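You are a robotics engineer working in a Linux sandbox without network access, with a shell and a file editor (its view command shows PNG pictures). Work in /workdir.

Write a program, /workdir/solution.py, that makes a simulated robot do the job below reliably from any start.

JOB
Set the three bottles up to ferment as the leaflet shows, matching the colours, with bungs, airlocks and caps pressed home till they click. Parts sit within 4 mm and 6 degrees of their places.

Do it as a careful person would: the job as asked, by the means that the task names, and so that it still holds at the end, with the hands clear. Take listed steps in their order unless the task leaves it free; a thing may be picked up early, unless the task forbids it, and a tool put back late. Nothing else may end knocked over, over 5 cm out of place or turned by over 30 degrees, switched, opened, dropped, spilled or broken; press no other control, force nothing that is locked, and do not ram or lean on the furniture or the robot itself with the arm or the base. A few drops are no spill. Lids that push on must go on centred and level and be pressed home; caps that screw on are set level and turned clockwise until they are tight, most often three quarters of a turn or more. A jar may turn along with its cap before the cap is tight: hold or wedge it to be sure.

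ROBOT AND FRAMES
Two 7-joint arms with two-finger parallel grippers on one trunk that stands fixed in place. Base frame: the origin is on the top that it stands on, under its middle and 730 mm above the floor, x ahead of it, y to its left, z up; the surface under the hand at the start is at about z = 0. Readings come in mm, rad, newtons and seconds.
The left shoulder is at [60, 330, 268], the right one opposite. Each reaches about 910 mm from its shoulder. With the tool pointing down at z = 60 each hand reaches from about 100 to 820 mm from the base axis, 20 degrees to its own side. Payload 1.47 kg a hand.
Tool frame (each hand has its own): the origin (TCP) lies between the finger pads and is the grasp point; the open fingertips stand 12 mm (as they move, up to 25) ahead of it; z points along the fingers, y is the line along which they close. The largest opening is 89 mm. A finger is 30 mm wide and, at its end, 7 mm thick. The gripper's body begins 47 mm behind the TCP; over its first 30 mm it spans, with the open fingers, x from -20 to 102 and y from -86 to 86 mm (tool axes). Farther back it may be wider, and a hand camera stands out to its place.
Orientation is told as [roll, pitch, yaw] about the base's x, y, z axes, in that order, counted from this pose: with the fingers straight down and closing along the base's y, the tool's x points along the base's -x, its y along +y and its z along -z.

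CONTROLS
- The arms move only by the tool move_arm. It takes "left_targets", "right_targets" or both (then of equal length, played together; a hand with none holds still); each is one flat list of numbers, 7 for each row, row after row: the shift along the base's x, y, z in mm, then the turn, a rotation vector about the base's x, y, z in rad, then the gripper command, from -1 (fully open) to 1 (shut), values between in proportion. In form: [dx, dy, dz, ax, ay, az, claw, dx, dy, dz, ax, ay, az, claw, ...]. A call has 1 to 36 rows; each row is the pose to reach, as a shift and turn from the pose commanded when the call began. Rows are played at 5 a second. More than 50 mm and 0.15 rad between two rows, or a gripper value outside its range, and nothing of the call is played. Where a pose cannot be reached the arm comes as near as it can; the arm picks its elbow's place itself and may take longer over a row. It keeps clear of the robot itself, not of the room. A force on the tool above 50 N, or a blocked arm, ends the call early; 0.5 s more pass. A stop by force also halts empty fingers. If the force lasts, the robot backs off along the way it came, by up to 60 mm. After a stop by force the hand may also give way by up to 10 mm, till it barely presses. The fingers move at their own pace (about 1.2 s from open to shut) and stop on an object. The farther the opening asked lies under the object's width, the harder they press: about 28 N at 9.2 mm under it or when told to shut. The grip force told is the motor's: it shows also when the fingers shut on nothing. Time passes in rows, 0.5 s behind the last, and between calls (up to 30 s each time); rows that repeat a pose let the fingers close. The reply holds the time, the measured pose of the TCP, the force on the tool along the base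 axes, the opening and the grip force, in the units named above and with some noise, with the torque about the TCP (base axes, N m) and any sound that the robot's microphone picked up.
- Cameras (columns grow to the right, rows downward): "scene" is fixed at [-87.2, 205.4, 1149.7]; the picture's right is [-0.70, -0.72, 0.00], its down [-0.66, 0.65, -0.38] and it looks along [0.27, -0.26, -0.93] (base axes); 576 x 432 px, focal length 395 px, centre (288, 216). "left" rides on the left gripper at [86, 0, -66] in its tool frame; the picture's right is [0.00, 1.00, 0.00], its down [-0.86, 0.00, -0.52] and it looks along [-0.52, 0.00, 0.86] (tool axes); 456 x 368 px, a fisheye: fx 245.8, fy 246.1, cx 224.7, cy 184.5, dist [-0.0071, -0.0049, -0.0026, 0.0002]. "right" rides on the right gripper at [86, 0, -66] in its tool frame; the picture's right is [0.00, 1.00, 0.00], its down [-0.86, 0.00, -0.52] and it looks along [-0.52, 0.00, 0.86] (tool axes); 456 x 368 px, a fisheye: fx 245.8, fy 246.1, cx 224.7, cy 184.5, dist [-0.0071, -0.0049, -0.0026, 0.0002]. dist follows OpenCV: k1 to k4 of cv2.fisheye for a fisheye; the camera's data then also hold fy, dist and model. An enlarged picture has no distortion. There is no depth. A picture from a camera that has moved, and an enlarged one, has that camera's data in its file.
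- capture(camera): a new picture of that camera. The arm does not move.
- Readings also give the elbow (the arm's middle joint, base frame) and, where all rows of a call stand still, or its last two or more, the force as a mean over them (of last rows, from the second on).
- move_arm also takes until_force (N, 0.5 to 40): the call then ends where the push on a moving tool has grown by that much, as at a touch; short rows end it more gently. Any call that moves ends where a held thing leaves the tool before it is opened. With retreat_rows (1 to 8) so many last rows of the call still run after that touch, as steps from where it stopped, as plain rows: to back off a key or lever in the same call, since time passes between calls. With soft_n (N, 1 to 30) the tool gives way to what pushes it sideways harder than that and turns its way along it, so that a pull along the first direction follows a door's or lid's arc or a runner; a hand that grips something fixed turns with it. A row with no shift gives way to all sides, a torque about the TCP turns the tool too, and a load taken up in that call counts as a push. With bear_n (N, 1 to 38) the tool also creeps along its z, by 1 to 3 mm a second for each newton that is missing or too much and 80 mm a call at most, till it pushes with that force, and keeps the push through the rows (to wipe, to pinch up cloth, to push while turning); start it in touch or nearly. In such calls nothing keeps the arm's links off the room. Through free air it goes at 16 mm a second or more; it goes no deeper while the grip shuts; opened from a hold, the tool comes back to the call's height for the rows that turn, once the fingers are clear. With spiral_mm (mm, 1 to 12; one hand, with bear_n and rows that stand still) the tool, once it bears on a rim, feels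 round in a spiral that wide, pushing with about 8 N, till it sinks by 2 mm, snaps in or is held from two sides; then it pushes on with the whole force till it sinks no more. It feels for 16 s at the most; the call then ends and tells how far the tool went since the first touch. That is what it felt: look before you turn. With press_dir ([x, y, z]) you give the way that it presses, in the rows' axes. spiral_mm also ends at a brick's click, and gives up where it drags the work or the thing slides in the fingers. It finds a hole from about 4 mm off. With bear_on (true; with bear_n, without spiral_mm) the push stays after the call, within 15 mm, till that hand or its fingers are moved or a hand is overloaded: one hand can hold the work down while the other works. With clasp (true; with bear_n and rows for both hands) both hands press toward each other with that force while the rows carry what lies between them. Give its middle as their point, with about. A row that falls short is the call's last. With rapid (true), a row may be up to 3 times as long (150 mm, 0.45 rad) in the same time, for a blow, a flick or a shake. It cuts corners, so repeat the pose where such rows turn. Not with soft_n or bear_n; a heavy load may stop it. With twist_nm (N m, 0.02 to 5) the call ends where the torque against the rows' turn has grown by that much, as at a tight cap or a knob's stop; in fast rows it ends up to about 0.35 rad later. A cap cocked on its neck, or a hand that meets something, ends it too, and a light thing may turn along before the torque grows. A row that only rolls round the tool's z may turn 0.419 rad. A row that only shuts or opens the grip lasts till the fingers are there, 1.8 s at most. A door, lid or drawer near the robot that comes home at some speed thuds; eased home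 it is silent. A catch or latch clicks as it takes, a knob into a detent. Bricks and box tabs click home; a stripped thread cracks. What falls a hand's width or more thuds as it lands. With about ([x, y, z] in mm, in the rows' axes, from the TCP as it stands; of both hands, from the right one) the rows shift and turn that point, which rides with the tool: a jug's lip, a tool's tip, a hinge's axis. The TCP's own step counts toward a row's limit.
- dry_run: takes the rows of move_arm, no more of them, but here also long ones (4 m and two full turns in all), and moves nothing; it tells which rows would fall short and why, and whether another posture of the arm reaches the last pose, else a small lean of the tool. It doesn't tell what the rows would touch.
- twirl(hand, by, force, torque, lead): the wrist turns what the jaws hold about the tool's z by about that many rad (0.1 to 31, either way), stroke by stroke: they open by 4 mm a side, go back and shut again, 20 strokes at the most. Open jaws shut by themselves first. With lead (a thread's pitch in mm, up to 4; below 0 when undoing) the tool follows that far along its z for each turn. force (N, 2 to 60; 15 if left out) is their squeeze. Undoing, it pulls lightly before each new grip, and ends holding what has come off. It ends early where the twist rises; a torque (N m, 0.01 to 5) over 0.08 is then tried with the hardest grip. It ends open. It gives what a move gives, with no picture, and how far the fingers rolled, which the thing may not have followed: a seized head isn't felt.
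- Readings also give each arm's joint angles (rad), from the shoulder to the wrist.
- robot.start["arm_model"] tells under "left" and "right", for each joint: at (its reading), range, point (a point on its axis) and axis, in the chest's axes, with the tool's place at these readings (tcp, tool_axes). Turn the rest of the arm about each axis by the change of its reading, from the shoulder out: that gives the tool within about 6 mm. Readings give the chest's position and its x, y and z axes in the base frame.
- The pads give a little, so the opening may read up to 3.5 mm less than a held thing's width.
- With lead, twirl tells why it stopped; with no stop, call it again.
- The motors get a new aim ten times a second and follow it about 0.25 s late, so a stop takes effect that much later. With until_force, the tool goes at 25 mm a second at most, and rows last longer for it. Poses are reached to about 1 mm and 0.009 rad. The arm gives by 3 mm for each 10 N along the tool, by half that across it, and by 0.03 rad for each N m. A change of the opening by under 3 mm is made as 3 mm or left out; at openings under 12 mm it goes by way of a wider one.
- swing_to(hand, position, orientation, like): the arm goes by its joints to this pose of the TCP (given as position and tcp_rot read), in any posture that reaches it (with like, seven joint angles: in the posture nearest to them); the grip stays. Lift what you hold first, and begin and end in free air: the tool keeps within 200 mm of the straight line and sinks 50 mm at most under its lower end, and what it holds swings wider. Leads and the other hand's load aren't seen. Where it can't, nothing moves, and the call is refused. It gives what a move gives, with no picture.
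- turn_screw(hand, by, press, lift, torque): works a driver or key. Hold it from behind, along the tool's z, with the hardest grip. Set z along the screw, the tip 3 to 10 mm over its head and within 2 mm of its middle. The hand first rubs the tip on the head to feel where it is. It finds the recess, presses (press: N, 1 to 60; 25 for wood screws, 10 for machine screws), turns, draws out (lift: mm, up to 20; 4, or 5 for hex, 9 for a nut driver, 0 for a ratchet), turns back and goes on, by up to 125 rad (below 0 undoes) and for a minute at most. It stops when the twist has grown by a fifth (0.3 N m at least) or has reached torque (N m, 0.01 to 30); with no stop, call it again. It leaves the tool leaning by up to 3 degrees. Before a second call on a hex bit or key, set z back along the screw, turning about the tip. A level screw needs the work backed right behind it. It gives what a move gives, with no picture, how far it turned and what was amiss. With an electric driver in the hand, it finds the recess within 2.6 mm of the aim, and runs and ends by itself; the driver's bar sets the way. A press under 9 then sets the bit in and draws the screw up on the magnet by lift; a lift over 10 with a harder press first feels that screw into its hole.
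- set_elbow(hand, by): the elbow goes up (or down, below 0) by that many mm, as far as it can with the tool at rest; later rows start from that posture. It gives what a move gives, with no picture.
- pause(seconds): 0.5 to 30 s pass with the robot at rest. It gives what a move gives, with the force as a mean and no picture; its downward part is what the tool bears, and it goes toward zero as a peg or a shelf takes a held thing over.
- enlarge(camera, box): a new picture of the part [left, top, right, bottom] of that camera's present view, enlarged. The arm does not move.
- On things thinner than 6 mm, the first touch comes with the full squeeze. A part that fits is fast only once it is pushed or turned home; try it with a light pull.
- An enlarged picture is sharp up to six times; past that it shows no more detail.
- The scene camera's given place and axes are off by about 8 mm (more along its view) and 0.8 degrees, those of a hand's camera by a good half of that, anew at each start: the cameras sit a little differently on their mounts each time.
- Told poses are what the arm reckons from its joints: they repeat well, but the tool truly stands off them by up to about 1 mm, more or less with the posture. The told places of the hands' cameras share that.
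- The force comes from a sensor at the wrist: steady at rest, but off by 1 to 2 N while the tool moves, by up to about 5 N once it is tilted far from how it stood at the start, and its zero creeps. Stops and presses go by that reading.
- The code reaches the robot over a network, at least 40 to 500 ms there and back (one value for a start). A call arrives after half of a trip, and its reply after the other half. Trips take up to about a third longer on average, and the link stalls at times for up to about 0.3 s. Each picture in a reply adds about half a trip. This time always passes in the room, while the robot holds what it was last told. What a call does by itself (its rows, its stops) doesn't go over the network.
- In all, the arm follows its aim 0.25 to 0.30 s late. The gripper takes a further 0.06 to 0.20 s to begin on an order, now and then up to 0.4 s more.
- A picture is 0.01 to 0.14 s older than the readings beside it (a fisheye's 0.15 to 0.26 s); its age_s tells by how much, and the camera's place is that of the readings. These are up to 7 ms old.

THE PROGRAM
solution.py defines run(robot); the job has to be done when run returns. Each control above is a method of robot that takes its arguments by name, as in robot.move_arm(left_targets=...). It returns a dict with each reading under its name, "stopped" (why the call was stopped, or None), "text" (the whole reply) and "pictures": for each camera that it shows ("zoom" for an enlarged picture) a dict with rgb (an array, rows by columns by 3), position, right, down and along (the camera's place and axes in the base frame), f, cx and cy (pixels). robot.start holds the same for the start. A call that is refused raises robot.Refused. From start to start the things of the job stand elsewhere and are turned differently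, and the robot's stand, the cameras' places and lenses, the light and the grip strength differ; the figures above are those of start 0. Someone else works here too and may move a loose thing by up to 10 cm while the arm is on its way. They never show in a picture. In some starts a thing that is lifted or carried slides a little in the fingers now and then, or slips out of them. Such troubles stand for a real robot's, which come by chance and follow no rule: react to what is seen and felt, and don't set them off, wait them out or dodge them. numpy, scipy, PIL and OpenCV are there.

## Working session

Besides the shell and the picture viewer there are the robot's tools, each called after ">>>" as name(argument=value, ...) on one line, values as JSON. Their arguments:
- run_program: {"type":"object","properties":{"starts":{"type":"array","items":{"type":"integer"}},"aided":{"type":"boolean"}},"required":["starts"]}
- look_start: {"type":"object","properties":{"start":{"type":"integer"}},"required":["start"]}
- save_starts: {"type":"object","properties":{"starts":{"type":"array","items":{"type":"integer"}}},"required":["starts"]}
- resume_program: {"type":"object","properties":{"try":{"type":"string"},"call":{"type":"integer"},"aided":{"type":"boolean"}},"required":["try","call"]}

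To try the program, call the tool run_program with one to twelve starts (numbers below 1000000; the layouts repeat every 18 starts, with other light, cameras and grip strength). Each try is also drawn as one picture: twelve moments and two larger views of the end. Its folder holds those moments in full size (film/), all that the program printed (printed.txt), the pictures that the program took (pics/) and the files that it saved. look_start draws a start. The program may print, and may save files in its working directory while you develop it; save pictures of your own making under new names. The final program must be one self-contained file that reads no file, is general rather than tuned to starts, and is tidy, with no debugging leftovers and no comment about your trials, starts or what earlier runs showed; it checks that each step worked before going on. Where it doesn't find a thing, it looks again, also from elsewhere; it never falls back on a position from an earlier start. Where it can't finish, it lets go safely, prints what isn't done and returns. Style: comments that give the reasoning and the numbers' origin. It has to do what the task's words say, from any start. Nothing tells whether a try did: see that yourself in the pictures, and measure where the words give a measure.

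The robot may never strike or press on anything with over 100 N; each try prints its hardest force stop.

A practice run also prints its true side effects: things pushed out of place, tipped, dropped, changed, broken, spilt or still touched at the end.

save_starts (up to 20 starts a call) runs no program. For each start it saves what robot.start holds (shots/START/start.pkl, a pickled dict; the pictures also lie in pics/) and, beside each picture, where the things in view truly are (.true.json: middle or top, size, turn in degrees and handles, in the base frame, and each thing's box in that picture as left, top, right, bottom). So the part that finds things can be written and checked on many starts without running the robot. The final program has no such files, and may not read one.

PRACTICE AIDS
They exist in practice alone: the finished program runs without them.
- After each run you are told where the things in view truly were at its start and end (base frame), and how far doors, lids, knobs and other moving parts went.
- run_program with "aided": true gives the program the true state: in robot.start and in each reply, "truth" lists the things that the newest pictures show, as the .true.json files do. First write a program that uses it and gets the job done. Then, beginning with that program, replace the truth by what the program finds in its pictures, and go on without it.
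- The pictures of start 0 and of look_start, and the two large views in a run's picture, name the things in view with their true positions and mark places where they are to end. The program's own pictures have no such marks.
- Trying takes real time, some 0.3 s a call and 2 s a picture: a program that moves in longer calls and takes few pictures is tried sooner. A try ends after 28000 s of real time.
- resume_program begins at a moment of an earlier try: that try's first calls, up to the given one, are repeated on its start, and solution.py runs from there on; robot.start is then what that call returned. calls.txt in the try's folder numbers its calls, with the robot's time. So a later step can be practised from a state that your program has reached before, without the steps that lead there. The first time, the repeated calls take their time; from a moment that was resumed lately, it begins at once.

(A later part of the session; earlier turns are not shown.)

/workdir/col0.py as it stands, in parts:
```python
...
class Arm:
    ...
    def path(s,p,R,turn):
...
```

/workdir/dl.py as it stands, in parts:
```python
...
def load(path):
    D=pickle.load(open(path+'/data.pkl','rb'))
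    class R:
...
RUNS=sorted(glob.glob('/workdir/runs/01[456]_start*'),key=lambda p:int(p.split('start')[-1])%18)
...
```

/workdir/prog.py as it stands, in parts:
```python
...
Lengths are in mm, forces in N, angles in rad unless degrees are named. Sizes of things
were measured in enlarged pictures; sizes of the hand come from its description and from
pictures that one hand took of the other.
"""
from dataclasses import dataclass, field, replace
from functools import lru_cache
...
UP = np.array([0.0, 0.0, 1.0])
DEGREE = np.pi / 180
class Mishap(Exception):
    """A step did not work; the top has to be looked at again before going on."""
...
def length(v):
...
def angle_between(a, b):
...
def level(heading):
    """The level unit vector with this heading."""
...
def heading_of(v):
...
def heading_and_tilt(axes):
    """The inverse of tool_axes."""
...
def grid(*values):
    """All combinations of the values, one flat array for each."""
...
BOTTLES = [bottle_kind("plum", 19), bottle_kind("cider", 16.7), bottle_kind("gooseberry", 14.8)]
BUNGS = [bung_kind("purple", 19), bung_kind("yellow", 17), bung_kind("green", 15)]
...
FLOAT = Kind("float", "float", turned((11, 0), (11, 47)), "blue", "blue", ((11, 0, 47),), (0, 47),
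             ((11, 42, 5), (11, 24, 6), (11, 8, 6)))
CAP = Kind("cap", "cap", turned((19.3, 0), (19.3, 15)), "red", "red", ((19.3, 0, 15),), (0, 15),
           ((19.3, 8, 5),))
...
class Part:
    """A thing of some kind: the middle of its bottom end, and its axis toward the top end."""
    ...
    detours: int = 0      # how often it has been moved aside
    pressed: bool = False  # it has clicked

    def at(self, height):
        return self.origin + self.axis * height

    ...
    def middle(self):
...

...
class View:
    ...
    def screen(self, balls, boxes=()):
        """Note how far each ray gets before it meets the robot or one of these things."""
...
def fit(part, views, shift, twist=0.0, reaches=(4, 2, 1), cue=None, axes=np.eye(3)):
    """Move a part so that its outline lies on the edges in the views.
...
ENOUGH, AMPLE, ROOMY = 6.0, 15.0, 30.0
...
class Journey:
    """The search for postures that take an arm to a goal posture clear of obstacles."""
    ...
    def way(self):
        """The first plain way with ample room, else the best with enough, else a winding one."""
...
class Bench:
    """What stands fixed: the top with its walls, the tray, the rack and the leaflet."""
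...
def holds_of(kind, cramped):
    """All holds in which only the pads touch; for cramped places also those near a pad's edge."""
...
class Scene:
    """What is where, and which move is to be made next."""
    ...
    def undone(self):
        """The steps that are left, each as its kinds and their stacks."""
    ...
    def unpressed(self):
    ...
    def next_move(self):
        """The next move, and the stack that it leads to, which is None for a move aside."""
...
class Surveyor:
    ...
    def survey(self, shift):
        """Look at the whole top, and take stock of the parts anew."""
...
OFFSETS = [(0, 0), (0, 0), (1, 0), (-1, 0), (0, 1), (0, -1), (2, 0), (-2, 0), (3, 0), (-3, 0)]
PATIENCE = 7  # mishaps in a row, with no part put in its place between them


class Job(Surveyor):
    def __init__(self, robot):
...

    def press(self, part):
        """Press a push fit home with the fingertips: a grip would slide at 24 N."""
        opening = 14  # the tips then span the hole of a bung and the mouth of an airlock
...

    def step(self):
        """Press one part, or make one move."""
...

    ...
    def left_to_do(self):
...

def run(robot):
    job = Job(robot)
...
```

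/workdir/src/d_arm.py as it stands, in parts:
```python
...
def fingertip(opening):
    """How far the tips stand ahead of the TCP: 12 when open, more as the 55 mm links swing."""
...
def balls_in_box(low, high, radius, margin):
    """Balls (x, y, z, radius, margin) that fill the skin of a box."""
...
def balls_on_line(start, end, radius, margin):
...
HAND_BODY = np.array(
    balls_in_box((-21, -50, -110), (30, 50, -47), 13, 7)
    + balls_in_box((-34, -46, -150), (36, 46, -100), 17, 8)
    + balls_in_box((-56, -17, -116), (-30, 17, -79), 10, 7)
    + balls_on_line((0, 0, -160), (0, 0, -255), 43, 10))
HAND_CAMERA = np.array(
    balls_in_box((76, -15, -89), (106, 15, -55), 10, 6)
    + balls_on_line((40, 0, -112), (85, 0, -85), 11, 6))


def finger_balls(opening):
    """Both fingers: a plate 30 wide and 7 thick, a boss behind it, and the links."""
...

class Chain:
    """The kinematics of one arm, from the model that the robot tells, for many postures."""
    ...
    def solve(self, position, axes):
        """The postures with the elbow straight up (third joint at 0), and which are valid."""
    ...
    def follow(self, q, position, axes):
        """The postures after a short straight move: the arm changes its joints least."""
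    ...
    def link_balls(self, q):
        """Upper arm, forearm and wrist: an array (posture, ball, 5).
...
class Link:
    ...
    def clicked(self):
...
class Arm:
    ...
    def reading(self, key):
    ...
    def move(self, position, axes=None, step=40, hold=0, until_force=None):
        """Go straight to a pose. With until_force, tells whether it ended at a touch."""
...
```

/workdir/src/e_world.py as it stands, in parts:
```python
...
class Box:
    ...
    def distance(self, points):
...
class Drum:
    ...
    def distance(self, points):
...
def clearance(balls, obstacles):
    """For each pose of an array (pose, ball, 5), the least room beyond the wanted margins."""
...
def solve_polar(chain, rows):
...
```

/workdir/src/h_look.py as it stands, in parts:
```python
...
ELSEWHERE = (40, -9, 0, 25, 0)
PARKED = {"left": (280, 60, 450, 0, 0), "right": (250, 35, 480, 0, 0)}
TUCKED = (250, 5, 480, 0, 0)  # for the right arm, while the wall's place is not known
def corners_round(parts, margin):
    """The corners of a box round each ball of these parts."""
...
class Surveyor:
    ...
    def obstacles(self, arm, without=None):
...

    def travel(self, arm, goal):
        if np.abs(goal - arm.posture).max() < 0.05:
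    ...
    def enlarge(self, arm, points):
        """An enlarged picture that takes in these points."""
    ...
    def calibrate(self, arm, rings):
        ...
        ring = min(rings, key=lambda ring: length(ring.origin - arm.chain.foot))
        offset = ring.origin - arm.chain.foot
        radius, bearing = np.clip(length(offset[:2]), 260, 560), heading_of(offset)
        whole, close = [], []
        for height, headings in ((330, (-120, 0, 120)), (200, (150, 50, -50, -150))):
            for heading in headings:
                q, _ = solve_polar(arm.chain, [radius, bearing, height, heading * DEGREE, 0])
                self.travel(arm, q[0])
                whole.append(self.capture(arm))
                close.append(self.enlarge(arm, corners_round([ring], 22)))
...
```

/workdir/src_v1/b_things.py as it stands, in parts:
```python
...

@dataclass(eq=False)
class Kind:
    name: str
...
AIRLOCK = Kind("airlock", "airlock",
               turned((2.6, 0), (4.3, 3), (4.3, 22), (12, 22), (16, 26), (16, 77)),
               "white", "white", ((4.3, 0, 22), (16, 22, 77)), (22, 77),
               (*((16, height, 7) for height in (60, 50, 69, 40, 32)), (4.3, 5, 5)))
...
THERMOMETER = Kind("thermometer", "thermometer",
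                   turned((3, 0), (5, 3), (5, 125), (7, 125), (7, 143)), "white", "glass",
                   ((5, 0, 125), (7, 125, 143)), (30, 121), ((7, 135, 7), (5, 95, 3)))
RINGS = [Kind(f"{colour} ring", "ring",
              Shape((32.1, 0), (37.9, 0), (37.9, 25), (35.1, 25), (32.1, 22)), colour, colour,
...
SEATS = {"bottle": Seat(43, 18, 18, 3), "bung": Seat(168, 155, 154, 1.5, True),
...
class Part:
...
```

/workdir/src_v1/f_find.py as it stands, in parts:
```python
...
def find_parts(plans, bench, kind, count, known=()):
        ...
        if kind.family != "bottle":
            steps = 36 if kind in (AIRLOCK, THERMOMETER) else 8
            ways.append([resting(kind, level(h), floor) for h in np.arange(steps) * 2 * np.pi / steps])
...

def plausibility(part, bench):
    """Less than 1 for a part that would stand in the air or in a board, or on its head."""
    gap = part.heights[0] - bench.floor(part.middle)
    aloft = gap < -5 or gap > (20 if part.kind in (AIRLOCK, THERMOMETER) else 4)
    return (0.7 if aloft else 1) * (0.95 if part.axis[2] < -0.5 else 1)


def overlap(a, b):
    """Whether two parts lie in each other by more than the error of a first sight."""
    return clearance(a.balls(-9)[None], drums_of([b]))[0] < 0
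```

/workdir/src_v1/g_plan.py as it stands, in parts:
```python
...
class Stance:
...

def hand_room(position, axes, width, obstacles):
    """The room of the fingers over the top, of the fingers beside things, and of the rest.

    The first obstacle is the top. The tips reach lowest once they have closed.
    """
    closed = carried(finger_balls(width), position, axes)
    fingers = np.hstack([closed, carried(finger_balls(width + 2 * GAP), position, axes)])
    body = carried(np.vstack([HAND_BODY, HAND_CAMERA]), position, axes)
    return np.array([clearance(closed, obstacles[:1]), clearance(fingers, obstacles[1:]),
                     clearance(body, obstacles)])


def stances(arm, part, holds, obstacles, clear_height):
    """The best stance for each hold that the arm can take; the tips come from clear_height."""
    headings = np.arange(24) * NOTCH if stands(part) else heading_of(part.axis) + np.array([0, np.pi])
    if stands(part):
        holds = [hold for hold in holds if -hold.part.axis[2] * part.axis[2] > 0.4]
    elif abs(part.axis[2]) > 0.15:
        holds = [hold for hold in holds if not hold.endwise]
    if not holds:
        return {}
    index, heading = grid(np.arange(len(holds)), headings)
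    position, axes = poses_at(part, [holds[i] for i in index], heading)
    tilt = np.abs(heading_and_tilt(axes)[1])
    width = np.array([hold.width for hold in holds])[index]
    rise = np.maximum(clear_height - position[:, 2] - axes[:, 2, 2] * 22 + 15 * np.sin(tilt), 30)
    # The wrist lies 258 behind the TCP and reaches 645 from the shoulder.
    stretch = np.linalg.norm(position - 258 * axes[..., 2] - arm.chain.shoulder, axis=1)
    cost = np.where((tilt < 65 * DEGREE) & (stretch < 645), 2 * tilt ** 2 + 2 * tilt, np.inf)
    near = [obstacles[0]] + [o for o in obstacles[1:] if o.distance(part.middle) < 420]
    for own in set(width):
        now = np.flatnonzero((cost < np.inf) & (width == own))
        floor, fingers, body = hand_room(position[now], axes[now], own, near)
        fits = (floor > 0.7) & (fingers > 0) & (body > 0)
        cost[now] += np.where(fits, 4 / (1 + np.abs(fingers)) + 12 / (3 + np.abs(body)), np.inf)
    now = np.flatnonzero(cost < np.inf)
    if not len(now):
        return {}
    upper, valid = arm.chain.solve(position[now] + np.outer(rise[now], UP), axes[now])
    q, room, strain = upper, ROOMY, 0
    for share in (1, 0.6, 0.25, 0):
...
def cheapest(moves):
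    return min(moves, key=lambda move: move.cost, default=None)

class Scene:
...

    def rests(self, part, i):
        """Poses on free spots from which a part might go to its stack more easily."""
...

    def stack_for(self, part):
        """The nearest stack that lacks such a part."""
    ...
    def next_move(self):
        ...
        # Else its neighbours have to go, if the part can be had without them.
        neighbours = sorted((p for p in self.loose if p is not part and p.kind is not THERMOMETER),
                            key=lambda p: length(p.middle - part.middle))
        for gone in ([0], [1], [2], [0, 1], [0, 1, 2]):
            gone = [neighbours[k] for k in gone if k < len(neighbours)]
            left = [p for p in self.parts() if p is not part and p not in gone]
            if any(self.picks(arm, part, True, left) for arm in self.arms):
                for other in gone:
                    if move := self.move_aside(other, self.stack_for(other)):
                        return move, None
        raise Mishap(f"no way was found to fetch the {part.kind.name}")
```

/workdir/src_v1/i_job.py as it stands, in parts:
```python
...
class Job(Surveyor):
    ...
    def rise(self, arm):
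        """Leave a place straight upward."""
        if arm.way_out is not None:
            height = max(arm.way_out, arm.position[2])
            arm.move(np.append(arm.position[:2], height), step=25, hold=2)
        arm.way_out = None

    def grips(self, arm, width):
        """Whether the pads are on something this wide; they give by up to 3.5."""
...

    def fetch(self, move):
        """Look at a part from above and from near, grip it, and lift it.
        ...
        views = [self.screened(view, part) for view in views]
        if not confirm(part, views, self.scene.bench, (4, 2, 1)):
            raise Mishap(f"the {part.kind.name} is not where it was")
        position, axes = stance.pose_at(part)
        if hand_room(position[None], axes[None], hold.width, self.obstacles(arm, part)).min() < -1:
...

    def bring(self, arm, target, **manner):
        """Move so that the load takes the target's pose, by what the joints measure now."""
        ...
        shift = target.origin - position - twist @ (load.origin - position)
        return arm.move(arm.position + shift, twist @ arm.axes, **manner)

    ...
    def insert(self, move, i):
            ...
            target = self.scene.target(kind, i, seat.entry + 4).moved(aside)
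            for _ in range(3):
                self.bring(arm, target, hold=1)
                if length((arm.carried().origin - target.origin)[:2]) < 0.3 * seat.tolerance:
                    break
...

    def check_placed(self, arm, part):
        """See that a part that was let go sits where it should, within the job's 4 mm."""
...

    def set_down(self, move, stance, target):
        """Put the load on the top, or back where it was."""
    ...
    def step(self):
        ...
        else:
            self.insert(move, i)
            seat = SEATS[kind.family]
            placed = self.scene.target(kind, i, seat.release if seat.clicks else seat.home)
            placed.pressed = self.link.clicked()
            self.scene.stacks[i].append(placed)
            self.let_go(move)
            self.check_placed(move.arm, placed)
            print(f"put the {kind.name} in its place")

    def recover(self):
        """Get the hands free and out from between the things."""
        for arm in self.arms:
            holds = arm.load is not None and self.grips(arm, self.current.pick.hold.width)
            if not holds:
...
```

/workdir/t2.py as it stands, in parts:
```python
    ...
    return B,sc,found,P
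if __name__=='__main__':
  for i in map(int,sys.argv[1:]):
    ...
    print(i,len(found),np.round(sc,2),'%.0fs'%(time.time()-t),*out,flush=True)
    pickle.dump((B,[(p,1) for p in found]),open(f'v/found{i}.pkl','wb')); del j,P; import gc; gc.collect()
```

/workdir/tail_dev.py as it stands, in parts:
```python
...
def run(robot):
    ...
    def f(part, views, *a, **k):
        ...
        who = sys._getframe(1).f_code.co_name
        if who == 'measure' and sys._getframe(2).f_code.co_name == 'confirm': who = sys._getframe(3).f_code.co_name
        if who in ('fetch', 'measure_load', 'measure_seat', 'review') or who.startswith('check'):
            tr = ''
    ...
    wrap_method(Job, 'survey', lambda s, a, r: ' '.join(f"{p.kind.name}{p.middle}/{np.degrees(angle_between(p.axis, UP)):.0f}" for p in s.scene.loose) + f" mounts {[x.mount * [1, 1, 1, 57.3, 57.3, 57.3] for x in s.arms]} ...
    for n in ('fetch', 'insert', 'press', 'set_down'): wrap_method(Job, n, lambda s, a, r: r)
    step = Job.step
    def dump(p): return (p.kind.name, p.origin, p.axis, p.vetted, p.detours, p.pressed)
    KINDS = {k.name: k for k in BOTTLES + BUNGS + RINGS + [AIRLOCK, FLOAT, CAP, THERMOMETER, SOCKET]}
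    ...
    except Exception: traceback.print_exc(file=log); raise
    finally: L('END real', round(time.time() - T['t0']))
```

```bash
cd /workdir && python3 - <<'EOF'
def sub(f, a, b):
    s = open(f).read()
    assert s.count(a) == 1, (f, a, s.count(a))
    open(f, 'w').write(s.replace(a, b))
def between(f, a, b, new):
    s = open(f).read(); i = s.index(a); j = s.index(b, i) if b else len(s)
    open(f, 'w').write(s[:i] + new + s[j:])

between('src/d_arm.py', 'def finger_balls(opening):', 'class Chain:', '''# A finger from its pad's tip: a plate 30 wide and 7 thick, a boss behind it, and the links.
FINGER = np.array(
    balls_in_box((-15, 0, -37), (15, 7, 0), 3.5, 1)
    + balls_on_line((0, 7, -16), (0, 9, -40), 7, 1.5)
    + balls_on_line((0, 16, -42), (0, 38, -74), 11, 4))


def finger_balls(opening):
    """Both fingers at one opening, or at each of many."""
    shift = np.stack(np.broadcast_arrays(0, opening / 2, fingertip(opening), 0, 0), -1)
    one = FINGER + shift[..., None, :]
    return np.concatenate([one, one * [1, -1, 1, 1, 1]], -2)


def hand_balls(opening):
    return np.vstack([finger_balls(opening), HAND_BODY])


def carried(balls, position, axes):
    """Balls of the tool frame at many poses: an array (pose, ball, 5)."""
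    out = np.array(np.broadcast_to(balls, (len(position), *balls.shape[-2:])))
    out[..., :3] = position[:, None] + balls[..., :3] @ np.swapaxes(axes, 1, 2)
    return out


''')
sub('src/d_arm.py', '''    + balls_on_line((0, 0, -160), (0, 0, -255), 43, 10))
HAND_CAMERA = np.array(
    balls_in_box((76, -15, -89), (106, 15, -55), 10, 6)
    + balls_on_line((40, 0, -112), (85, 0, -85), 11, 6))


''', '''    + balls_in_box((76, -15, -89), (106, 15, -55), 10, 6)
    + balls_on_line((40, 0, -112), (85, 0, -85), 11, 6)
    + balls_on_line((0, 0, -160), (0, 0, -255), 43, 10))
''')

between('src/g_plan.py', 'def hand_room(', '@dataclass(eq=False)\nclass Move', '''def hand_room(position, axes, width, obstacles):
    """The room of the fingers over the top, of the fingers beside things, and of the rest.

    The first obstacle is the top. The tips reach lowest once they have closed.
    """
    closed = carried(finger_balls(width), position, axes)
    fingers = np.hstack([closed, carried(finger_balls(width + 2 * GAP), position, axes)])
    return np.array([clearance(closed, obstacles[:1]), clearance(fingers, obstacles[1:]),
                     clearance(carried(HAND_BODY, position, axes), obstacles)])


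def stances(arm, part, holds, obstacles, clear_height):
    """The best stance for each hold that the arm can take; the tips come from clear_height."""
    if stands(part):
        headings = np.arange(24) * NOTCH
        holds = [hold for hold in holds if -hold.part.axis[2] * part.axis[2] > 0.4]
    else:
        headings = heading_of(part.axis) + np.array([0, np.pi])
        holds = [hold for hold in holds if not hold.endwise or abs(part.axis[2]) < 0.15]
    if not holds:
        return {}
    index, heading = grid(np.arange(len(holds)), headings)
    position, axes = poses_at(part, [holds[i] for i in index], heading)
    tilt = np.abs(heading_and_tilt(axes)[1])
    width = np.array([hold.width for hold in holds])[index]
    rise = np.maximum(clear_height - position[:, 2] - axes[:, 2, 2] * 22 + 15 * np.sin(tilt), 30)
    # The wrist lies 258 behind the TCP and reaches 645 from the shoulder.
    stretch = length(position - 258 * axes[..., 2] - arm.chain.shoulder)
    cost = np.where((tilt < 65 * DEGREE) & (stretch < 645), 2 * tilt ** 2 + 2 * tilt, np.inf)
    near = [obstacles[0]] + [o for o in obstacles[1:] if o.distance(part.middle) < 420]
    now = np.flatnonzero(cost < np.inf)
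    floor, fingers, body = hand_room(position[now], axes[now], width[now], near)
    fits = (floor > 0.7) & (fingers > 0) & (body > 0)
    cost[now] += np.where(fits, 4 / (1 + np.abs(fingers)) + 12 / (3 + np.abs(body)), np.inf)
    now = np.flatnonzero(cost < np.inf)
    if not len(now):
        return {}
    upper, valid = arm.chain.solve(position[now] + np.outer(rise[now], UP), axes[now])
    q, room, strain, hand = upper, ROOMY, 0, finger_balls(width[now] + 2 * GAP)
    for share in (1, 0.6, 0.3, 0.1, 0):
        there = position[now] + np.outer(rise[now] * share, UP)
        q, reached = arm.chain.follow(q, there, axes[now])
        valid &= reached
        for balls in (HAND_BODY, hand) if share else ():
            valid &= clearance(carried(balls, there, axes[now]), near) >= 0
        room = np.minimum(room, clearance(arm.chain.link_balls(q)[:, 9:], obstacles))
        strain = np.maximum(strain, arm.chain.strain(q))
    strain = strain + 0.1 * np.abs(upper - arm.posture).max(1)  # between equals, the nearest
    cost[now] += np.where(valid & (room > 0), 10 / (5 + np.abs(room)) + strain, np.inf)
    best = {}
    for i, posture in zip(now, upper):
        hold = holds[index[i]]
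        if cost[i] < (best[hold].cost if hold in best else np.inf):
            best[hold] = Stance(hold, heading[i], rise[i], posture, cost[i])
    return best


''')

between('src/g_plan.py', '    def rests(self, part, i):', '    def stack_for(', '''    def rests(self, part, spot, turns):
        """The ways to put a part on a spot that leave so many quarter turns to be made."""
        if turns != 1 and part.kind not in SLENDER:
            return [resting(part.kind, UP if turns == 0 else -UP, 0).moved(spot)]
        foot = min((arm.chain.foot for arm in self.arms), key=lambda foot: length(foot - spot))
        return [resting(part.kind, level(heading_of(foot - spot) + twist), 0).moved(spot)
                for twist in (0, 0.9, -0.9)]  # the lower end points away from the arm

    def move_aside(self, part, i):
        """A move to a free spot from which the part can be taken further, or None.

        A hand turns a part by a quarter turn at most. So one that has fallen over is first
        stood up, and one that stands on its head is first laid on its side.
        """
        present = [other for other in self.parts() if other is not part]
        if part.detours >= 5 or not any(self.picks(arm, part, True, present) for arm in self.arms):
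            return None
        seat = self.seat_of(i).origin
        later = [other for other in self.parts_before(part.kind)
                 if other.kind is not part.kind or length((other.origin - seat)[:2]) > 30]
        later += [other for other in self.loose if other is not part]
        due = 0 if part.kind in SLENDER else round(angle_between(part.axis, UP) / (np.pi / 2))
        spots = self.free_spots(part, (part.middle + seat) / 2)
        for turns in range(max(due - 1, 0), due + 1):
            found = []
            for spot in spots:
                for rest in self.rests(part, spot, turns):
                    if not (first := self.move(part, rest, present)):
                        continue
                    if turns:
                        second = cheapest(self.move(rest, onward, present)
                                          for onward in self.rests(part, spot, turns - 1))
                    else:
                        second = self.move_home(rest, i, later)
                    if second:
                        found.append((first.cost + second.cost, second.cost, first))
                if len(found) > 3 or any(onward < EASY for _, onward, _ in found):
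                    break
            if found:
                return min(found, key=lambda f: f[0])[2]
        return None

''')
sub('src/g_plan.py', "    return min(moves, key=lambda move: move.cost, default=None)", "    return min(filter(None, moves), key=lambda move: move.cost, default=None)")
sub('src/g_plan.py', '''        neighbours = sorted((p for p in self.loose if p is not part and p.kind is not THERMOMETER),
                            key=lambda p: length(p.middle - part.middle))
        for gone in ([0], [1], [2], [0, 1], [0, 1, 2]):
            gone = [neighbours[k] for k in gone if k < len(neighbours)]
            left = [p for p in self.parts() if p is not part and p not in gone]
            if any(self.picks(arm, part, True, left) for arm in self.arms):
                for other in gone:
                    if move := self.move_aside(other, self.stack_for(other)):
                        return move, None
''', '''        neighbours = sorted((p for p in self.loose if p is not part and p.kind is not THERMOMETER),
                            key=lambda p: length(p.middle - part.middle))

        def can_be_had(gone):
            left = [p for p in self.parts() if p is not part and p not in gone]
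            return any(self.picks(arm, part, True, left) for arm in self.arms)
        for ranks in () if can_be_had([]) else ([0], [1], [2], [0, 1], [0, 1, 2]):
            gone = [neighbours[k] for k in ranks if k < len(neighbours)]
            for other in gone if can_be_had(gone) else ():
                if move := self.move_aside(other, self.stack_for(other)):
                    return move, None
''')
sub('src/b_things.py', '''RINGS = [Kind(''', '''SLENDER = (AIRLOCK, THERMOMETER)  # they can't stand on their lower ends
RINGS = [Kind(''')
sub('src/f_find.py', "steps = 36 if kind in (AIRLOCK, THERMOMETER) else 8", "steps = 36 if kind in SLENDER else 8")
between('src/f_find.py', 'def plausibility(', 'def overlap(', '''def plausibility(part, bench):
    """Less than 1 for a part that would be in the air or in a board, or has fallen over."""
    gap = part.heights[0] - bench.floor(part.middle)
    aloft = gap < -5 or gap > (20 if part.kind in SLENDER else 4)
    fallen = part.axis[2] < (-0.5 if part.kind is AIRLOCK else 0.9)
    return (0.7 if aloft else 1) * (0.85 if fallen else 1)


''')
sub('src/h_look.py', '"left": (280, 60, 450, 0, 0)', '"left": (380, 60, 450, 0, 0)')
sub('src/h_look.py', '''    def travel(self, arm, goal):''', '''    def hover(self, arm, point, height, heading):
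        """Go over a point with the fingers down; the heading (degrees) counts from outward."""
        offset = point - arm.chain.foot
        radius = np.clip(length(offset[:2]), 260, 560)
        q, _ = solve_polar(arm.chain, [radius, heading_of(offset), height, heading * DEGREE, 0])
        self.travel(arm, q[0])

    def travel(self, arm, goal):''')
sub('src/h_look.py', '''        offset = ring.origin - arm.chain.foot
        radius, bearing = np.clip(length(offset[:2]), 260, 560), heading_of(offset)
''', '')
sub('src/h_look.py', '''                q, _ = solve_polar(arm.chain, [radius, bearing, height, heading * DEGREE, 0])
                self.travel(arm, q[0])
''', '''                self.hover(arm, ring.origin, height, heading)
''')

J = 'src/i_job.py'
sub(J, '''        if not confirm(part, views, self.scene.bench, (4, 2, 1)):
            raise Mishap(f"the {part.kind.name} is not where it was")
''', '''        there = measure(part, views[1:], self.scene.bench)[1] > 0.35  # it may have been moved since
        if not (there and confirm(part, views, self.scene.bench, (4, 2, 1))):
            raise Mishap(f"the {part.kind.name} is not where it was")
''')
sub(J, '''        if arm.way_out is not None:
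            height = max(arm.way_out, arm.position[2])
            arm.move(np.append(arm.position[:2], height), step=25, hold=2)
        arm.way_out = None
''', '''        height, arm.way_out = arm.way_out, None
        if height is not None:
            arm.move(arm.position + UP * max(height - arm.position[2], 0), step=25, hold=2)
''')
sub(J, "def bring(self, arm, target, **manner):", "def bring(self, arm, target, share=1.0, **manner):")
sub(J, "return arm.move(arm.position + shift, twist @ arm.axes, **manner)", "return arm.move(arm.position + share * shift, twist @ arm.axes, **manner)")
sub(J, '''            for _ in range(3):
                self.bring(arm, target, hold=1)
''', '''            for share in (1, 0.6, 0.6, 0.6):  # the arm overshoots by 0.5 where it turns back
                self.bring(arm, target, share, hold=1)
''')
between(J, '    def check_placed(', '    def set_down(', '''    def check_placed(self, arm, kind, i):
        """See that a part that has left the fingers sits in its place, within the job's 4 mm.

        Where one picture leaves a doubt, more are taken from other sides.
        """
        seat, stack, views = SEATS[kind.family], self.scene.stacks[i], []
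        part = self.scene.target(kind, i, seat.release if seat.clicks else seat.home)
        part.pressed = self.link.clicked()
        stack.append(part)
        for heading, doubt in ((None, 2.5), (-70, 0), (70, 4), (0, 4)):
            if heading is not None:
                self.hover(arm, part.origin, 340, heading)
            views.append(self.enlarge(arm, corners_round([part], 12)))
            views[-1].screen([])
            twist = 0.1 * (len(views) > 2)
            found, support = fit(part, views, (2, 2, 3), twist, (8, 4, 1.5))
            if support > 0.3 and length(found.middle - part.middle) < doubt:
                return
        stack.remove(part)
        if support < 0.5:
            raise Mishap(f"the {kind.name} is not in its place")
        self.scene.loose.append(found)  # it sits askew, and is taken up anew

''')
between(J, '        else:\n            self.insert(move, i)', '    def recover(', '''        else:
            try:
                self.insert(move, i)
            except Mishap:
                if self.holds(move):
                    raise
                print(f"the {kind.name} slipped out of the fingers")  # perhaps into its place
            self.let_go(move)
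            self.check_placed(move.arm, kind, i)
            print(f"put the {kind.name} in its place")

''')
between(J, '    def grips(', '    def fetch(', '''    def holds(self, move):
        """Whether the pads are on something as wide as the part; they give by up to 3.5."""
        arm = move.arm
        return -5 < arm.opening - move.pick.hold.width < 3 and arm.reading("grasp_force") > 8

    def check_grip(self, move):
        if not self.holds(move):
            raise Mishap(f"the {move.part.kind.name} is not in the fingers")

''')
sub(J, "holds = arm.load is not None and self.grips(arm, self.current.pick.hold.width)", "holds = arm.load is not None and self.holds(self.current)")
EOF
python3 build.py && OMP_NUM_THREADS=1 python3 t12.py | head -3; sed -n '/def recover/,$p' src/i_job.py | head -30
```

```text
right float [132.63 186.08  23.1 ] 6.128999020415444
0.9312915802001953
10.377934852282962
    def recover(self):
        """Get the hands free and out from between the things."""
        for arm in self.arms:
            holds = arm.load is not None and self.holds(self.current)
            if not holds:
                arm.load = None
                if arm.reading("grasp_force") > 8:
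                    arm.set_opening(min(arm.opening + 2 * GAP, FULL_OPENING))
            self.rise(arm)
            if holds:
                self.set_down(self.current, self.current.pick, self.current.part)
            arm.set_opening(FULL_OPENING)

    def left_to_do(self):
        if self.scene is None:
            return ["everything: the top could not be surveyed"]
        places = [f"over the {ring.name}" for ring in RINGS] + ["in the socket"]
        return ([f"pressing the {part.kind.name} home" for part in self.scene.unpressed()]
                + [f"the {kind.name} {places[i]}" for kind, i in sum(self.scene.undone(), [])])

    def work(self):
        """Go on step by step; after a mishap, look at the top again, each time from elsewhere."""
        stale, mishaps, least = True, 0, np.inf
        while self.left_to_do() and mishaps < PATIENCE:
            try:
                if stale:
                    self.recover()
                    self.survey((mishaps + 1) % 3 - 1)
                    stale = False
                else:
```

```bash
cd /workdir && cat > ed.py <<'EOF'
def sub(f, a, b):
    f = '/workdir/src/' + f if '/' not in f and f[1] == '_' else f
    s = open(f).read()
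    assert s.count(a) == 1, (f, a, s.count(a))
    open(f, 'w').write(s.replace(a, b))
def between(f, a, b, new):
    f = '/workdir/src/' + f if '/' not in f and f[1] == '_' else f
    s = open(f).read(); assert s.count(a) == 1, (f, a, s.count(a)); i = s.index(a); j = s.index(b, i + 1) if b else len(s)
    open(f, 'w').write(s[:i] + new + s[j:])
EOF
python3 - <<'EOF'
from ed import *
J='i_job.py'
between(J, '    def check_placed(', '    def set_down(', '''    def check_placed(self, arm, part, i):
        """See that the top part of a stack sits in its place, within the job's 4 mm.

        Where one picture leaves a doubt, more are taken from other sides.
        """
        views = []
        for heading in (None, -70, 70, 0):
            if heading is not None:
                self.hover(arm, part.origin, 340, heading)
            views.append(self.enlarge(arm, corners_round([part], 12)))
            views[-1].screen([])
            twist, limit = (0.1, 4) if len(views) > 2 else (0, 2.5)
            found, support = fit(part, views, (2, 2, 3), twist, (8, 4, 1.5))
            if support > 0.3 and length(found.middle - part.middle) < limit:
                return
        self.scene.stacks[i].remove(part)
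        if support < 0.5:
            raise Mishap(f"the {part.kind.name} is not in its place")
        print(f"the {part.kind.name} sits askew, and is taken up anew")
        self.scene.loose.append(Part(part.kind, found.origin, found.axis))

''')
sub(J, '''    def press(self, part):
''', '''    def press(self, part, i):
''')
sub(J, '''        self.rise(arm)
        if not part.pressed:
            raise Mishap(f"the {part.kind.name} did not click")
        part.origin[2] = SEATS[part.kind.family].home
''', '''        part.presses += 1
        self.rise(arm)
        if part.pressed:
            part.origin[2] = SEATS[part.kind.family].home
        else:
            print(f"the {part.kind.name} did not click")
            self.check_placed(arm, part, i)
''')
between(J, '    def step(self):', '    def recover(', '''    def put_on_stack(self, move, i):
        kind, seat = move.part.kind, SEATS[move.part.kind.family]
        self.link.sounds.clear()
        try:
            self.insert(move, i)
        except Mishap:
            if self.holds(move):
                raise
            print(f"the {kind.name} slipped out of the fingers")  # perhaps into its place
        part = self.scene.target(kind, i, seat.release if seat.clicks else seat.home)
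        part.pressed = self.link.clicked()
        self.scene.stacks[i].append(part)
        self.let_go(move)
        self.check_placed(move.arm, part, i)

    def step(self):
        """Press one part, or make one move. Tells whether there was anything left to do."""
        self.current = None
        for i, stack in enumerate(self.scene.stacks):
            if stack and stack[-1] in self.scene.unpressed() and stack[-1].presses < 3:
                self.press(stack[-1], i)
                return True
        if not self.scene.undone():
            return False
        move, i = self.scene.next_move()
        print(f"taking the {move.part.kind.name} " + ("aside" if i is None else PLACES[i]))
        self.current = move
        if not self.fetch(move):
            self.scene.failed.append(move)
        elif i is None:
            self.set_down(move, move.place, move.target)
        else:
            self.put_on_stack(move, i)
        return True

''')
between(J, '    def left_to_do(', 'def run(robot)', '''    def left_to_do(self):
        if self.scene is None:
            return ["everything, as the top could not be surveyed"]
        return ([f"pressing the {part.kind.name} till it clicks" for part in self.scene.unpressed()]
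                + [f"taking the {kind.name} {PLACES[i]}" for kind, i in sum(self.scene.undone(), [])])

    def work(self):
        """Go on step by step; after a mishap, look at the top again, each time from elsewhere."""
        stale, mishaps, least = True, 0, np.inf
        for _ in range(MOST_STEPS):
            try:
                if stale:
                    self.recover()
                    self.survey((mishaps + 1) % 3 - 1)
                    stale = False
                elif not self.step():
                    return
            except Mishap as mishap:
                print(f"{mishap}; looking again")
                if self.current and not stale:
                    self.scene.failed.append(self.current)
                stale, mishaps = True, mishaps + 1
            if self.scene and len(sum(self.scene.undone(), [])) < least:
                mishaps, least = 0, len(sum(self.scene.undone(), []))
            if mishaps >= PATIENCE:
                return

    def finish(self):
        """Put down whatever is held, and take the hands away."""
        with suppress(Mishap):
            self.recover()
        for arm in self.arms:
            with suppress(Mishap):
                if arm.load:  # it could not be put back: lower it till it rests on something
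                    arm.way_out = arm.position[2]
                    arm.move(arm.position - UP * (arm.carried().heights[0] + 5), until_force=4)
                    self.let_go(self.current)
                self.travel(arm, arm.parked)


''')
sub(J, '''PATIENCE = 7  # mishaps in a row, with no part put in its place between them
''', '''PATIENCE = 7  # mishaps in a row, with no part put in its place between them
MOST_STEPS = 150  # the job itself has 16 moves and 9 presses
PLACES = [f"to the {ring.name}" for ring in RINGS] + ["to the socket"]
''')
sub('a_base.py', 'from dataclasses import', 'from contextlib import suppress\nfrom dataclasses import')
sub('b_things.py', '''    pressed: bool = False  # it has clicked
''', '''    pressed: bool = False  # it has clicked
    presses: int = 0
''')
sub('tail_dev.py', "for n in ('fetch', 'insert', 'press', 'set_down')", "for n in ('fetch', 'insert', 'press', 'set_down', 'check_placed')")
sub('tail_dev.py', "        if who == 'measure' and sys._getframe(2).f_code.co_name == 'confirm': who = sys._getframe(3).f_code.co_name\n", "        if who == 'measure': who = sys._getframe(2).f_code.co_name\n        if who == 'confirm': who = sys._getframe(3).f_code.co_name\n")
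sub('tail_dev.py', "    finally: L('END real', round(time.time() - T['t0']))", "    finally: import resource; L('END real', round(time.time() - T['t0']), 'MB', resource.getrusage(0).ru_maxrss // 1024)")
sub('tail_dev.py', "    step = Job.step\n", """    ww = Journey.winding_way
    def w2(s, *a):
        t = time.time(); r = ww(s, *a); L('WINDING', f'{time.time() - t:.0f}s', None if r is None else len(r)); return r
    Journey.winding_way = w2
    sw = Job.sweep
    def sweep(s, arm, shift=0):
        views = sw(s, arm, shift)
        if s.scene: pickle.dump(dict(views=[(x.picture, x.robot_balls) for x in views], mount=arm.mount, grey=arm.grey, truth=T['truth']), open(f"st/sweep{T['n']:03d}.pkl", 'wb'))
        return views
    Job.sweep = sweep
    step = Job.step
""")
EOF
python3 build.py tail_dev.py && cat > t8.py <<'EOF'
# offline planning test on found parts, with routes
from dl import *
from stl import put, worst
import prog
K={k.name:k for k in BOTTLES+BUNGS+RINGS+[AIRLOCK,FLOAT,CAP,THERMOMETER]}
def setup(i):
    if not os.path.exists(f'v/start{i}.pkl'):
        D=pickle.load(open(RUNS[i]+'/data.pkl','rb')); pickle.dump({**D['start'],'pictures':{'left':None,'right':None}},open(f'v/start{i}.pkl','wb'))
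    class R: start=pickle.load(open(f'v/start{i}.pkl','rb')); Refused=Exception
    j=Job(R); B0,found=pickle.load(open(f'v/found{i}.pkl','rb'))
    B=Bench([Part(K[r.kind.name],r.origin) for r in B0.rings],B0.feet); B.leaflet,B.rack,B.pegs=B0.leaflet,B0.rack,B0.pegs
    S=j.scene=Scene(j.arms,B); S.loose=[Part(K[p.kind.name],p.origin,p.axis) for p,s in found if s>.3]
    if i==7 and sum(p.kind is CAP for p in S.loose)<3: S.loose.append(Part(CAP,np.array([206,-354,0.])))
    for a in j.arms: put(a,a.parked)
    return j,S
import os
def say(m,i):
    t=[np.degrees(heading_and_tilt(poses_at(p,[s.hold],np.array([s.heading]))[1][0])[1]) for p,s in ((m.part,m.pick),(m.target,m.place))]
    return f"{m.part.kind.name[:3]}{m.arm.name[0].upper()}>{'%d'%i if i is not None else '(%d,%d,%d)'%(*m.target.middle[:2],np.degrees(angle_between(m.target.axis,UP)).round())}:{m.cost:.0f}"+(f"/{t[0]:.0f},{t[1]:.0f}" if max(np.abs(t))>3 else '')+(f"h{m.pick.hold.contact}" if m.pick.hold.cost else '')
def go(j,arm,q):
    if np.abs(q-arm.posture).max()<0.05: return ''
    J=Journey(arm,q,j.obstacles(arm)); flag=[]; ww=J.winding_way
    def w(): t=time.time(); r=ww(); flag.append('~%.0fs'%(time.time()-t)); return r
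    J.winding_way=w; st=J.way(); put(arm,q)
    return ' NOWAY' if st is None else ''.join(flag)
def simulate(j,S,routes=True,limit=30):
    out=[]
    while S.undone() and len(out)<limit:
        try: m,i=S.next_move()
        except Mishap as e: out.append('FAIL '+str(e)+str([(p.middle.round(),p.axis.round(1)) for p in S.loose if p.kind is S.undone()[0][0][0]])); break
        s=say(m,i); a=m.arm; o=j.other(a)
        if routes:
            a.asked_opening=a.link.readings[a.name+'_width']=m.pick.hold.width+9
            s+=go(j,o,o.parked)+go(j,a,m.pick.posture)
        S.loose.remove(m.part); S.memo.clear()
        if routes: a.load=m.pick.hold.part; s+=go(j,a,m.place.posture); a.load=None
        out.append(s)
        if i is None: S.loose.append(replace(m.target,detours=m.part.detours+1,vetted=True))
        else: S.stacks[i].append(S.target(m.part.kind,i,SEATS[m.part.kind.family].home))
    return out
if __name__=='__main__':
  for i in map(int,sys.argv[1:]):
    t=time.time(); j,S=setup(i); out=simulate(j,S); print(i,'%.0fs'%(time.time()-t),*out,flush=True)
EOF
export OMP_NUM_THREADS=1; (timeout 570 python3 t8.py 0 1 2 3 4 5 6 7 8 > v/a.txt 2>&1 &  timeout 570 python3 t8.py 9 10 11 12 13 14 15 16 17 > v/b.txt 2>&1; wait); cat v/a.txt v/b.txt
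```

```text
0 68s airL>(595,30,90):5h69 airL>(395,230,90):2 pluL>0:2 cidL>1:2 gooR>2:2 yelR>1:2 greR>2:3 purR>0:4/15,15 airL>0:8/45,-45 airR>1:9/45,-45 airR>2:11/30,-60 floL>0:5 floR>2:6/-15,-15h42~0s floR>1:7/-15,-15h42 capL>1:4~1s~0s capL>0:10/-30,-30h8 FAIL no way was found to fetch the cap[(array([  84., -237.,    8.]), array([-0., -0.,  1.]))]
1 78s gooL>2:2 cidL>1:2 pluL>0:2 yelL>1:3 greL>2:3 purL>0:6/-15,-15 airR>0:9/43,-45 airL>2:9/45,-45h60 airR>1:12/45,-45h69 floR>2:4 floL>0:4 floR>1:6/-15,-15h42 capR>1:3 capL>2:4 capL>0:6/15,15h8 theR>3:3/-15,-15
2 73s airR>(170,30,90):7h38.5 pluL>0:2 gooL>2:2 cidL>1:5/-15,-15 purR>0:3 yelR>1:3 greR>2:4/-15,-15 airL>1:10/45,-45 airL>0:11/30,-60 airR>(570,80,90):11/30,30h50 airL>2:8/45,-45 floL>1:4 floL>0:4 floR>2:5 capL>0:3 capR>1:5 capR>2:7/-15,-15h8 theR>3:3/-15,-15
3 68s pluL>0:2 cidL>1:3 gooL>2:4 greL>2:3 yelR>1:4/15,15~1s purL>0:6/-15,-15 airR>1:8/45,-45 airR>2:10/45,-45h60 airL>0:13/30,-60h50 floL>0:4 floR>2:5 floL>1:13/-30,-30h42 capL>0:3 capL>1:3 capL>2:11/-30,-30h8 theR>3:3/-15,-15
4 85s gooR>2:2 cidL>1:2 pluL>0:4/-15,-15 greR>2:3 yelR>1:4/-15,-15 purR>0:10/30,30~1s~2s airR>1:11/-30,60 airR>2:15/-30,60h50 airR>(470,30,90):13h38.5 airL>0:8/45,-45 floR>0:4 floR>1:6/-15,-15h42 floR>2:13/-30,-30h42 capR>0:3 capR>1:7/-15,-15h8 capR>2:13/-30,-30h8 theR>3:3/-15,-15
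5 94s pluL>0:2 cidR>1:2 gooL>2:3 greL>2:3 yelL>1:3 purL>0:3 airR>2:10/45,-45h60 airR>0:12/30,-60 airR>(170,5,90):7/15,15h50 airL>1:9/45,-45 floL>0:4 floR>1:4 floR>2:4 capR>2:3 capL>0:5 capR>1:7/-15,-15h8 theR>3:3/-15,-15
6 80s pluL>0:2 cidL>1:2 gooL>2:2 purL>0:3 yelL>1:3 greR>2:10/-30,-30~0s airR>0:9/45,-45 airR>2:12/43,-45h40 airL>(570,130,90):4/15,15 airL>1:8/45,-45 floL>0:4 floR>2:4 floR>1:4 capR>2:3 capR>1:3 capL>0:3 theR>3:3/-15,-15
9 102s airL>(545,305,90):3 pluL>0:3 cidL>1:3 gooL>2:3 yelL>1:3 purL>0:3 greR>2:10/-30,-30~0s airL>0:7/45,-45 airR>1:13/-30,60 airL>(395,-195,90):7h32 airR>2:8/45,-45 floL>0:4 floL>1:4 floR>2:7/-15,-15h42 capR>2:3 capR>1:3 capL>0:12/-30,-30h8 theL>3:3/-15,-15
10 111s pluL>0:2 gooL>2:2 cidL>1:3 greL>2:3 purL>0:5 yelR>1:11/-30,-30~0s airR>2:9/45,-45 airL>(570,230,90):5h32 airL>0:10/60,-30h60 airR>(195,130,90):2~0s airR>1:12/-30,60~0s floR>2:4 floL>0:4 floR>1:7/-15,-15h42~0s capR>2:3 capL>0:6/-15,-15h8 capL>1:11/-30,-30h8 theL>3:3/-15,-15
11 80s pluL>0:2 cidL>1:4/-15,-15 gooL>2:5/-15,-15 yelR>1:3 greR>2:4 purR>0:5/15,15 airL>0:11/45,-45h69 airR>1:11/-30,60 airL>(220,-120,90):3h50 airL>2:11/45,-45h40~1s~4s floL>1:4 floL>2:4 floL>0:4 capL>0:3 capL>1:3 capL>2:3 theR>3:3/-15,-15
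12 87s cidL>1:2 pluL>0:2 gooL>2:4 purL>0:3 greR>2:3 yelR>1:5/-15,-15 airR>2:10/45,-45h50 airL>0:11/30,-60 airL>(570,255,90):5/-15,-15h50 airL>1:9/45,-45h69 floL>0:4 floL>1:6/-15,-15h42 floR>2:6/-15,-15h42 capR>2:3 capL>0:5 capL>1:5/-15,-15h8 theL>3:3/-15,-15
13 102s cidL>1:2 pluL>0:2 gooL>2:2 purL>0:3 yelR>1:4/15,15 greR>2:10/30,30 airR>1:10/45,-45h60 airL>0:14/30,-60h50 airR>(220,-95,90):5 airR>2:11/45,-45 floR>2:4 floR>1:4 floL>0:4 capR>1:3 capL>0:4~0s capR>2:4 theR>3:3/-15,-15
14 85s pluL>0:2 gooL>2:2 cidL>1:5/-15,-15 greR>2:3 purL>0:3 yelL>1:4 airR>1:10/45,-45 airR>2:12/45,-45h40~1s airR>(220,-20,90):5/-15,-15 airR>0:8/45,-45 floL>0:4 floR>2:5 floR>1:6/-15,-15h42 capR>1:3 capR>2:3 capL>0:12/-30,-30h8~1s theR>3:3/-15,-15
```

```bash
cd /workdir && cat > t13.py <<'EOF'
from t8 import *
j,S=setup(0)
cap=[p for p in S.loose if p.kind is CAP and p.middle[1]<-200][0]
print(cap.middle)
for name,parts in (('none',[]),('stacks',S.parts_before(CAP)),('all',[p for p in S.loose if p is not cap])):
  for arm in j.arms:
    pk=S.picks(arm,cap,True,parts)
    print(name,arm.name,len(pk),[(round(s.cost,1),round(np.degrees(s.heading)),round(np.degrees(h.lean)),h.cost) for h,s in sorted(pk.items(),key=lambda x:x[1].cost)[:4]])
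# why not
holds=[h for h in holds_of(CAP,True) if -h.part.axis[2]>0.4]
index,heading=grid(np.arange(len(holds)),np.arange(24)*NOTCH)
position,axes=poses_at(cap,[holds[i] for i in index],heading)
for arm in j.arms:
    obs=S.obstacles(arm,[])
    r=hand_room(position,axes,np.full(len(index),38.6),obs)
    q,valid=arm.chain.solve(position,axes)
    lk=clearance(arm.chain.link_balls(q)[:,9:],obs)
    ok=(r[0]>0.7)
    sc=np.minimum(np.minimum(r[1],r[2]),lk)
    for i in np.argsort(-np.where(ok,sc,-99))[:8]:
        print(arm.name,round(np.degrees(heading[i])),round(np.degrees(holds[index[i]].lean)),holds[index[i]].cost,r[:,i],lk[i].round(1),valid[i],q[i])
    print('valid only')
    for i in np.argsort(-np.where(ok&valid,sc,-99))[:5]:
        print(arm.name,round(np.degrees(heading[i])),round(np.degrees(holds[index[i]].lean)),holds[index[i]].cost,r[:,i],lk[i].round(1),valid[i],q[i])
EOF
OMP_NUM_THREADS=1 python3 t13.py; cat v/a.txt v/b.txt | cut -c1-20
```

```text
[  83.9  -237.04    7.61]
none left 0 []
none right 0 []
stacks left 0 []
stacks right 0 []
all left 0 []
all right 0 []
left 225 60 2.5 [ 1.33 14.84 13.71] 30.0 True [ 1.25  0.59  0.    2.1   1.74  0.91 -2.63]
left 240 45 2.5 [ 2.19 14.74 14.12] 13.3 True [ 1.45  0.48  0.    2.14  1.89  0.47 -2.41]
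left 240 60 2.5 [ 1.33 19.84 13.71] 13.3 True [ 1.33  0.52  0.    2.22  2.13  0.79 -2.75]
left 225 45 2.5 [ 2.19 10.76 14.16] 30.0 True [ 1.36  0.52  0.    2.08  1.52  0.63 -2.34]
left 90 -30 2.5 [ 3.16 10.21 23.48] 18.1 True [ 1.46  0.49  0.    2.29 -0.32 -0.17 -2.92]
left 60 -30 2.5 [ 3.16  9.83 22.18] 12.0 True [1.53 0.49 0.   2.11 1.24 0.29 1.41]
left 210 60 2.5 [ 1.33  9.4  13.71] 30.0 True [ 1.19  0.69  0.    1.93  1.4   1.05 -2.54]
left 210 45 2.5 [ 2.19  6.85 15.19] 30.0 True [ 1.3   0.59  0.    1.96  1.23  0.81 -2.31]
valid only
left 225 60 2.5 [ 1.33 14.84 13.71] 30.0 True [ 1.25  0.59  0.    2.1   1.74  0.91 -2.63]
left 240 45 2.5 [ 2.19 14.74 14.12] 13.3 True [ 1.45  0.48  0.    2.14  1.89  0.47 -2.41]
left 240 60 2.5 [ 1.33 19.84 13.71] 13.3 True [ 1.33  0.52  0.    2.22  2.13  0.79 -2.75]
left 225 45 2.5 [ 2.19 10.76 14.16] 30.0 True [ 1.36  0.52  0.    2.08  1.52  0.63 -2.34]
left 90 -30 2.5 [ 3.16 10.21 23.48] 18.1 True [ 1.46  0.49  0.    2.29 -0.32 -0.17 -2.92]
right 75 -30 2.5 [ 3.16 15.62 23.48] 26.5 False [ 1.31 -0.37  0.    3.08  0.    0.96  0.  ]
right 255 45 2.5 [ 2.19 20.17 15.1 ] 30.0 False [ 1.31 -0.01  0.    2.85  0.    1.09 -3.14]
right 240 45 2.5 [ 2.19 14.74 14.12] 30.0 False [ 1.15 -0.01  0.    2.85  0.08  1.09 -3.11]
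right 240 60 2.5 [ 1.33 19.84 13.71] 30.0 False [ 1.13  0.29  0.    2.63  0.08  1.26 -3.12]
right 255 60 2.5 [ 1.33 25.13 13.71] 26.4 False [ 1.31  0.3   0.    2.62  0.    1.27 -3.14]
right 225 60 2.5 [ 1.33 14.84 13.71] 30.0 False [ 0.95  0.28  0.    2.66  0.15  1.25 -3.11]
right 225 45 2.5 [ 2.19 10.76 14.16] 30.0 False [ 0.99 -0.03  0.    2.87  0.16  1.08 -3.07]
right 90 -30 2.5 [ 3.16 10.21 23.48] 27.4 False [ 1.45 -0.38  0.    3.08 -0.07  0.96 -0.06]
valid only
right 45 -45 2.5 [ 2.19 10.76 -8.58] 30.0 True [ 0.99 -0.03  0.    2.87  0.16  1.08  0.07]
right 90 -45 2.5 [ 2.19 15.11 -8.58] 27.4 True [ 1.48 -0.01  0.    2.85 -0.08  1.09 -0.03]
right 60 -45 2.5 [ 2.19 14.74 -8.58] 30.0 True [ 1.15 -0.01  0.    2.85  0.08  1.09  0.03]
right 75 -45 2.5 [ 2.19 20.17 -8.58] 30.0 True [ 1.31 -0.01  0.    2.85  0.    1.09  0.  ]
right 15 -45 2.5 [ 2.19  3.5  -8.58] 30.0 True [ 0.66 -0.1   0.    2.96  0.32  1.05  0.12]
0 68s airL>(595,30,9
1 78s gooL>2:2 cidL>
2 73s airR>(170,30,9
3 68s pluL>0:2 cidL>
4 85s gooR>2:2 cidL>
5 94s pluL>0:2 cidR>
6 80s pluL>0:2 cidL>
9 102s airL>(545,305
10 111s pluL>0:2 goo
11 80s pluL>0:2 cidL
12 87s cidL>1:2 pluL
13 102s cidL>1:2 plu
14 85s pluL>0:2 gooL
```

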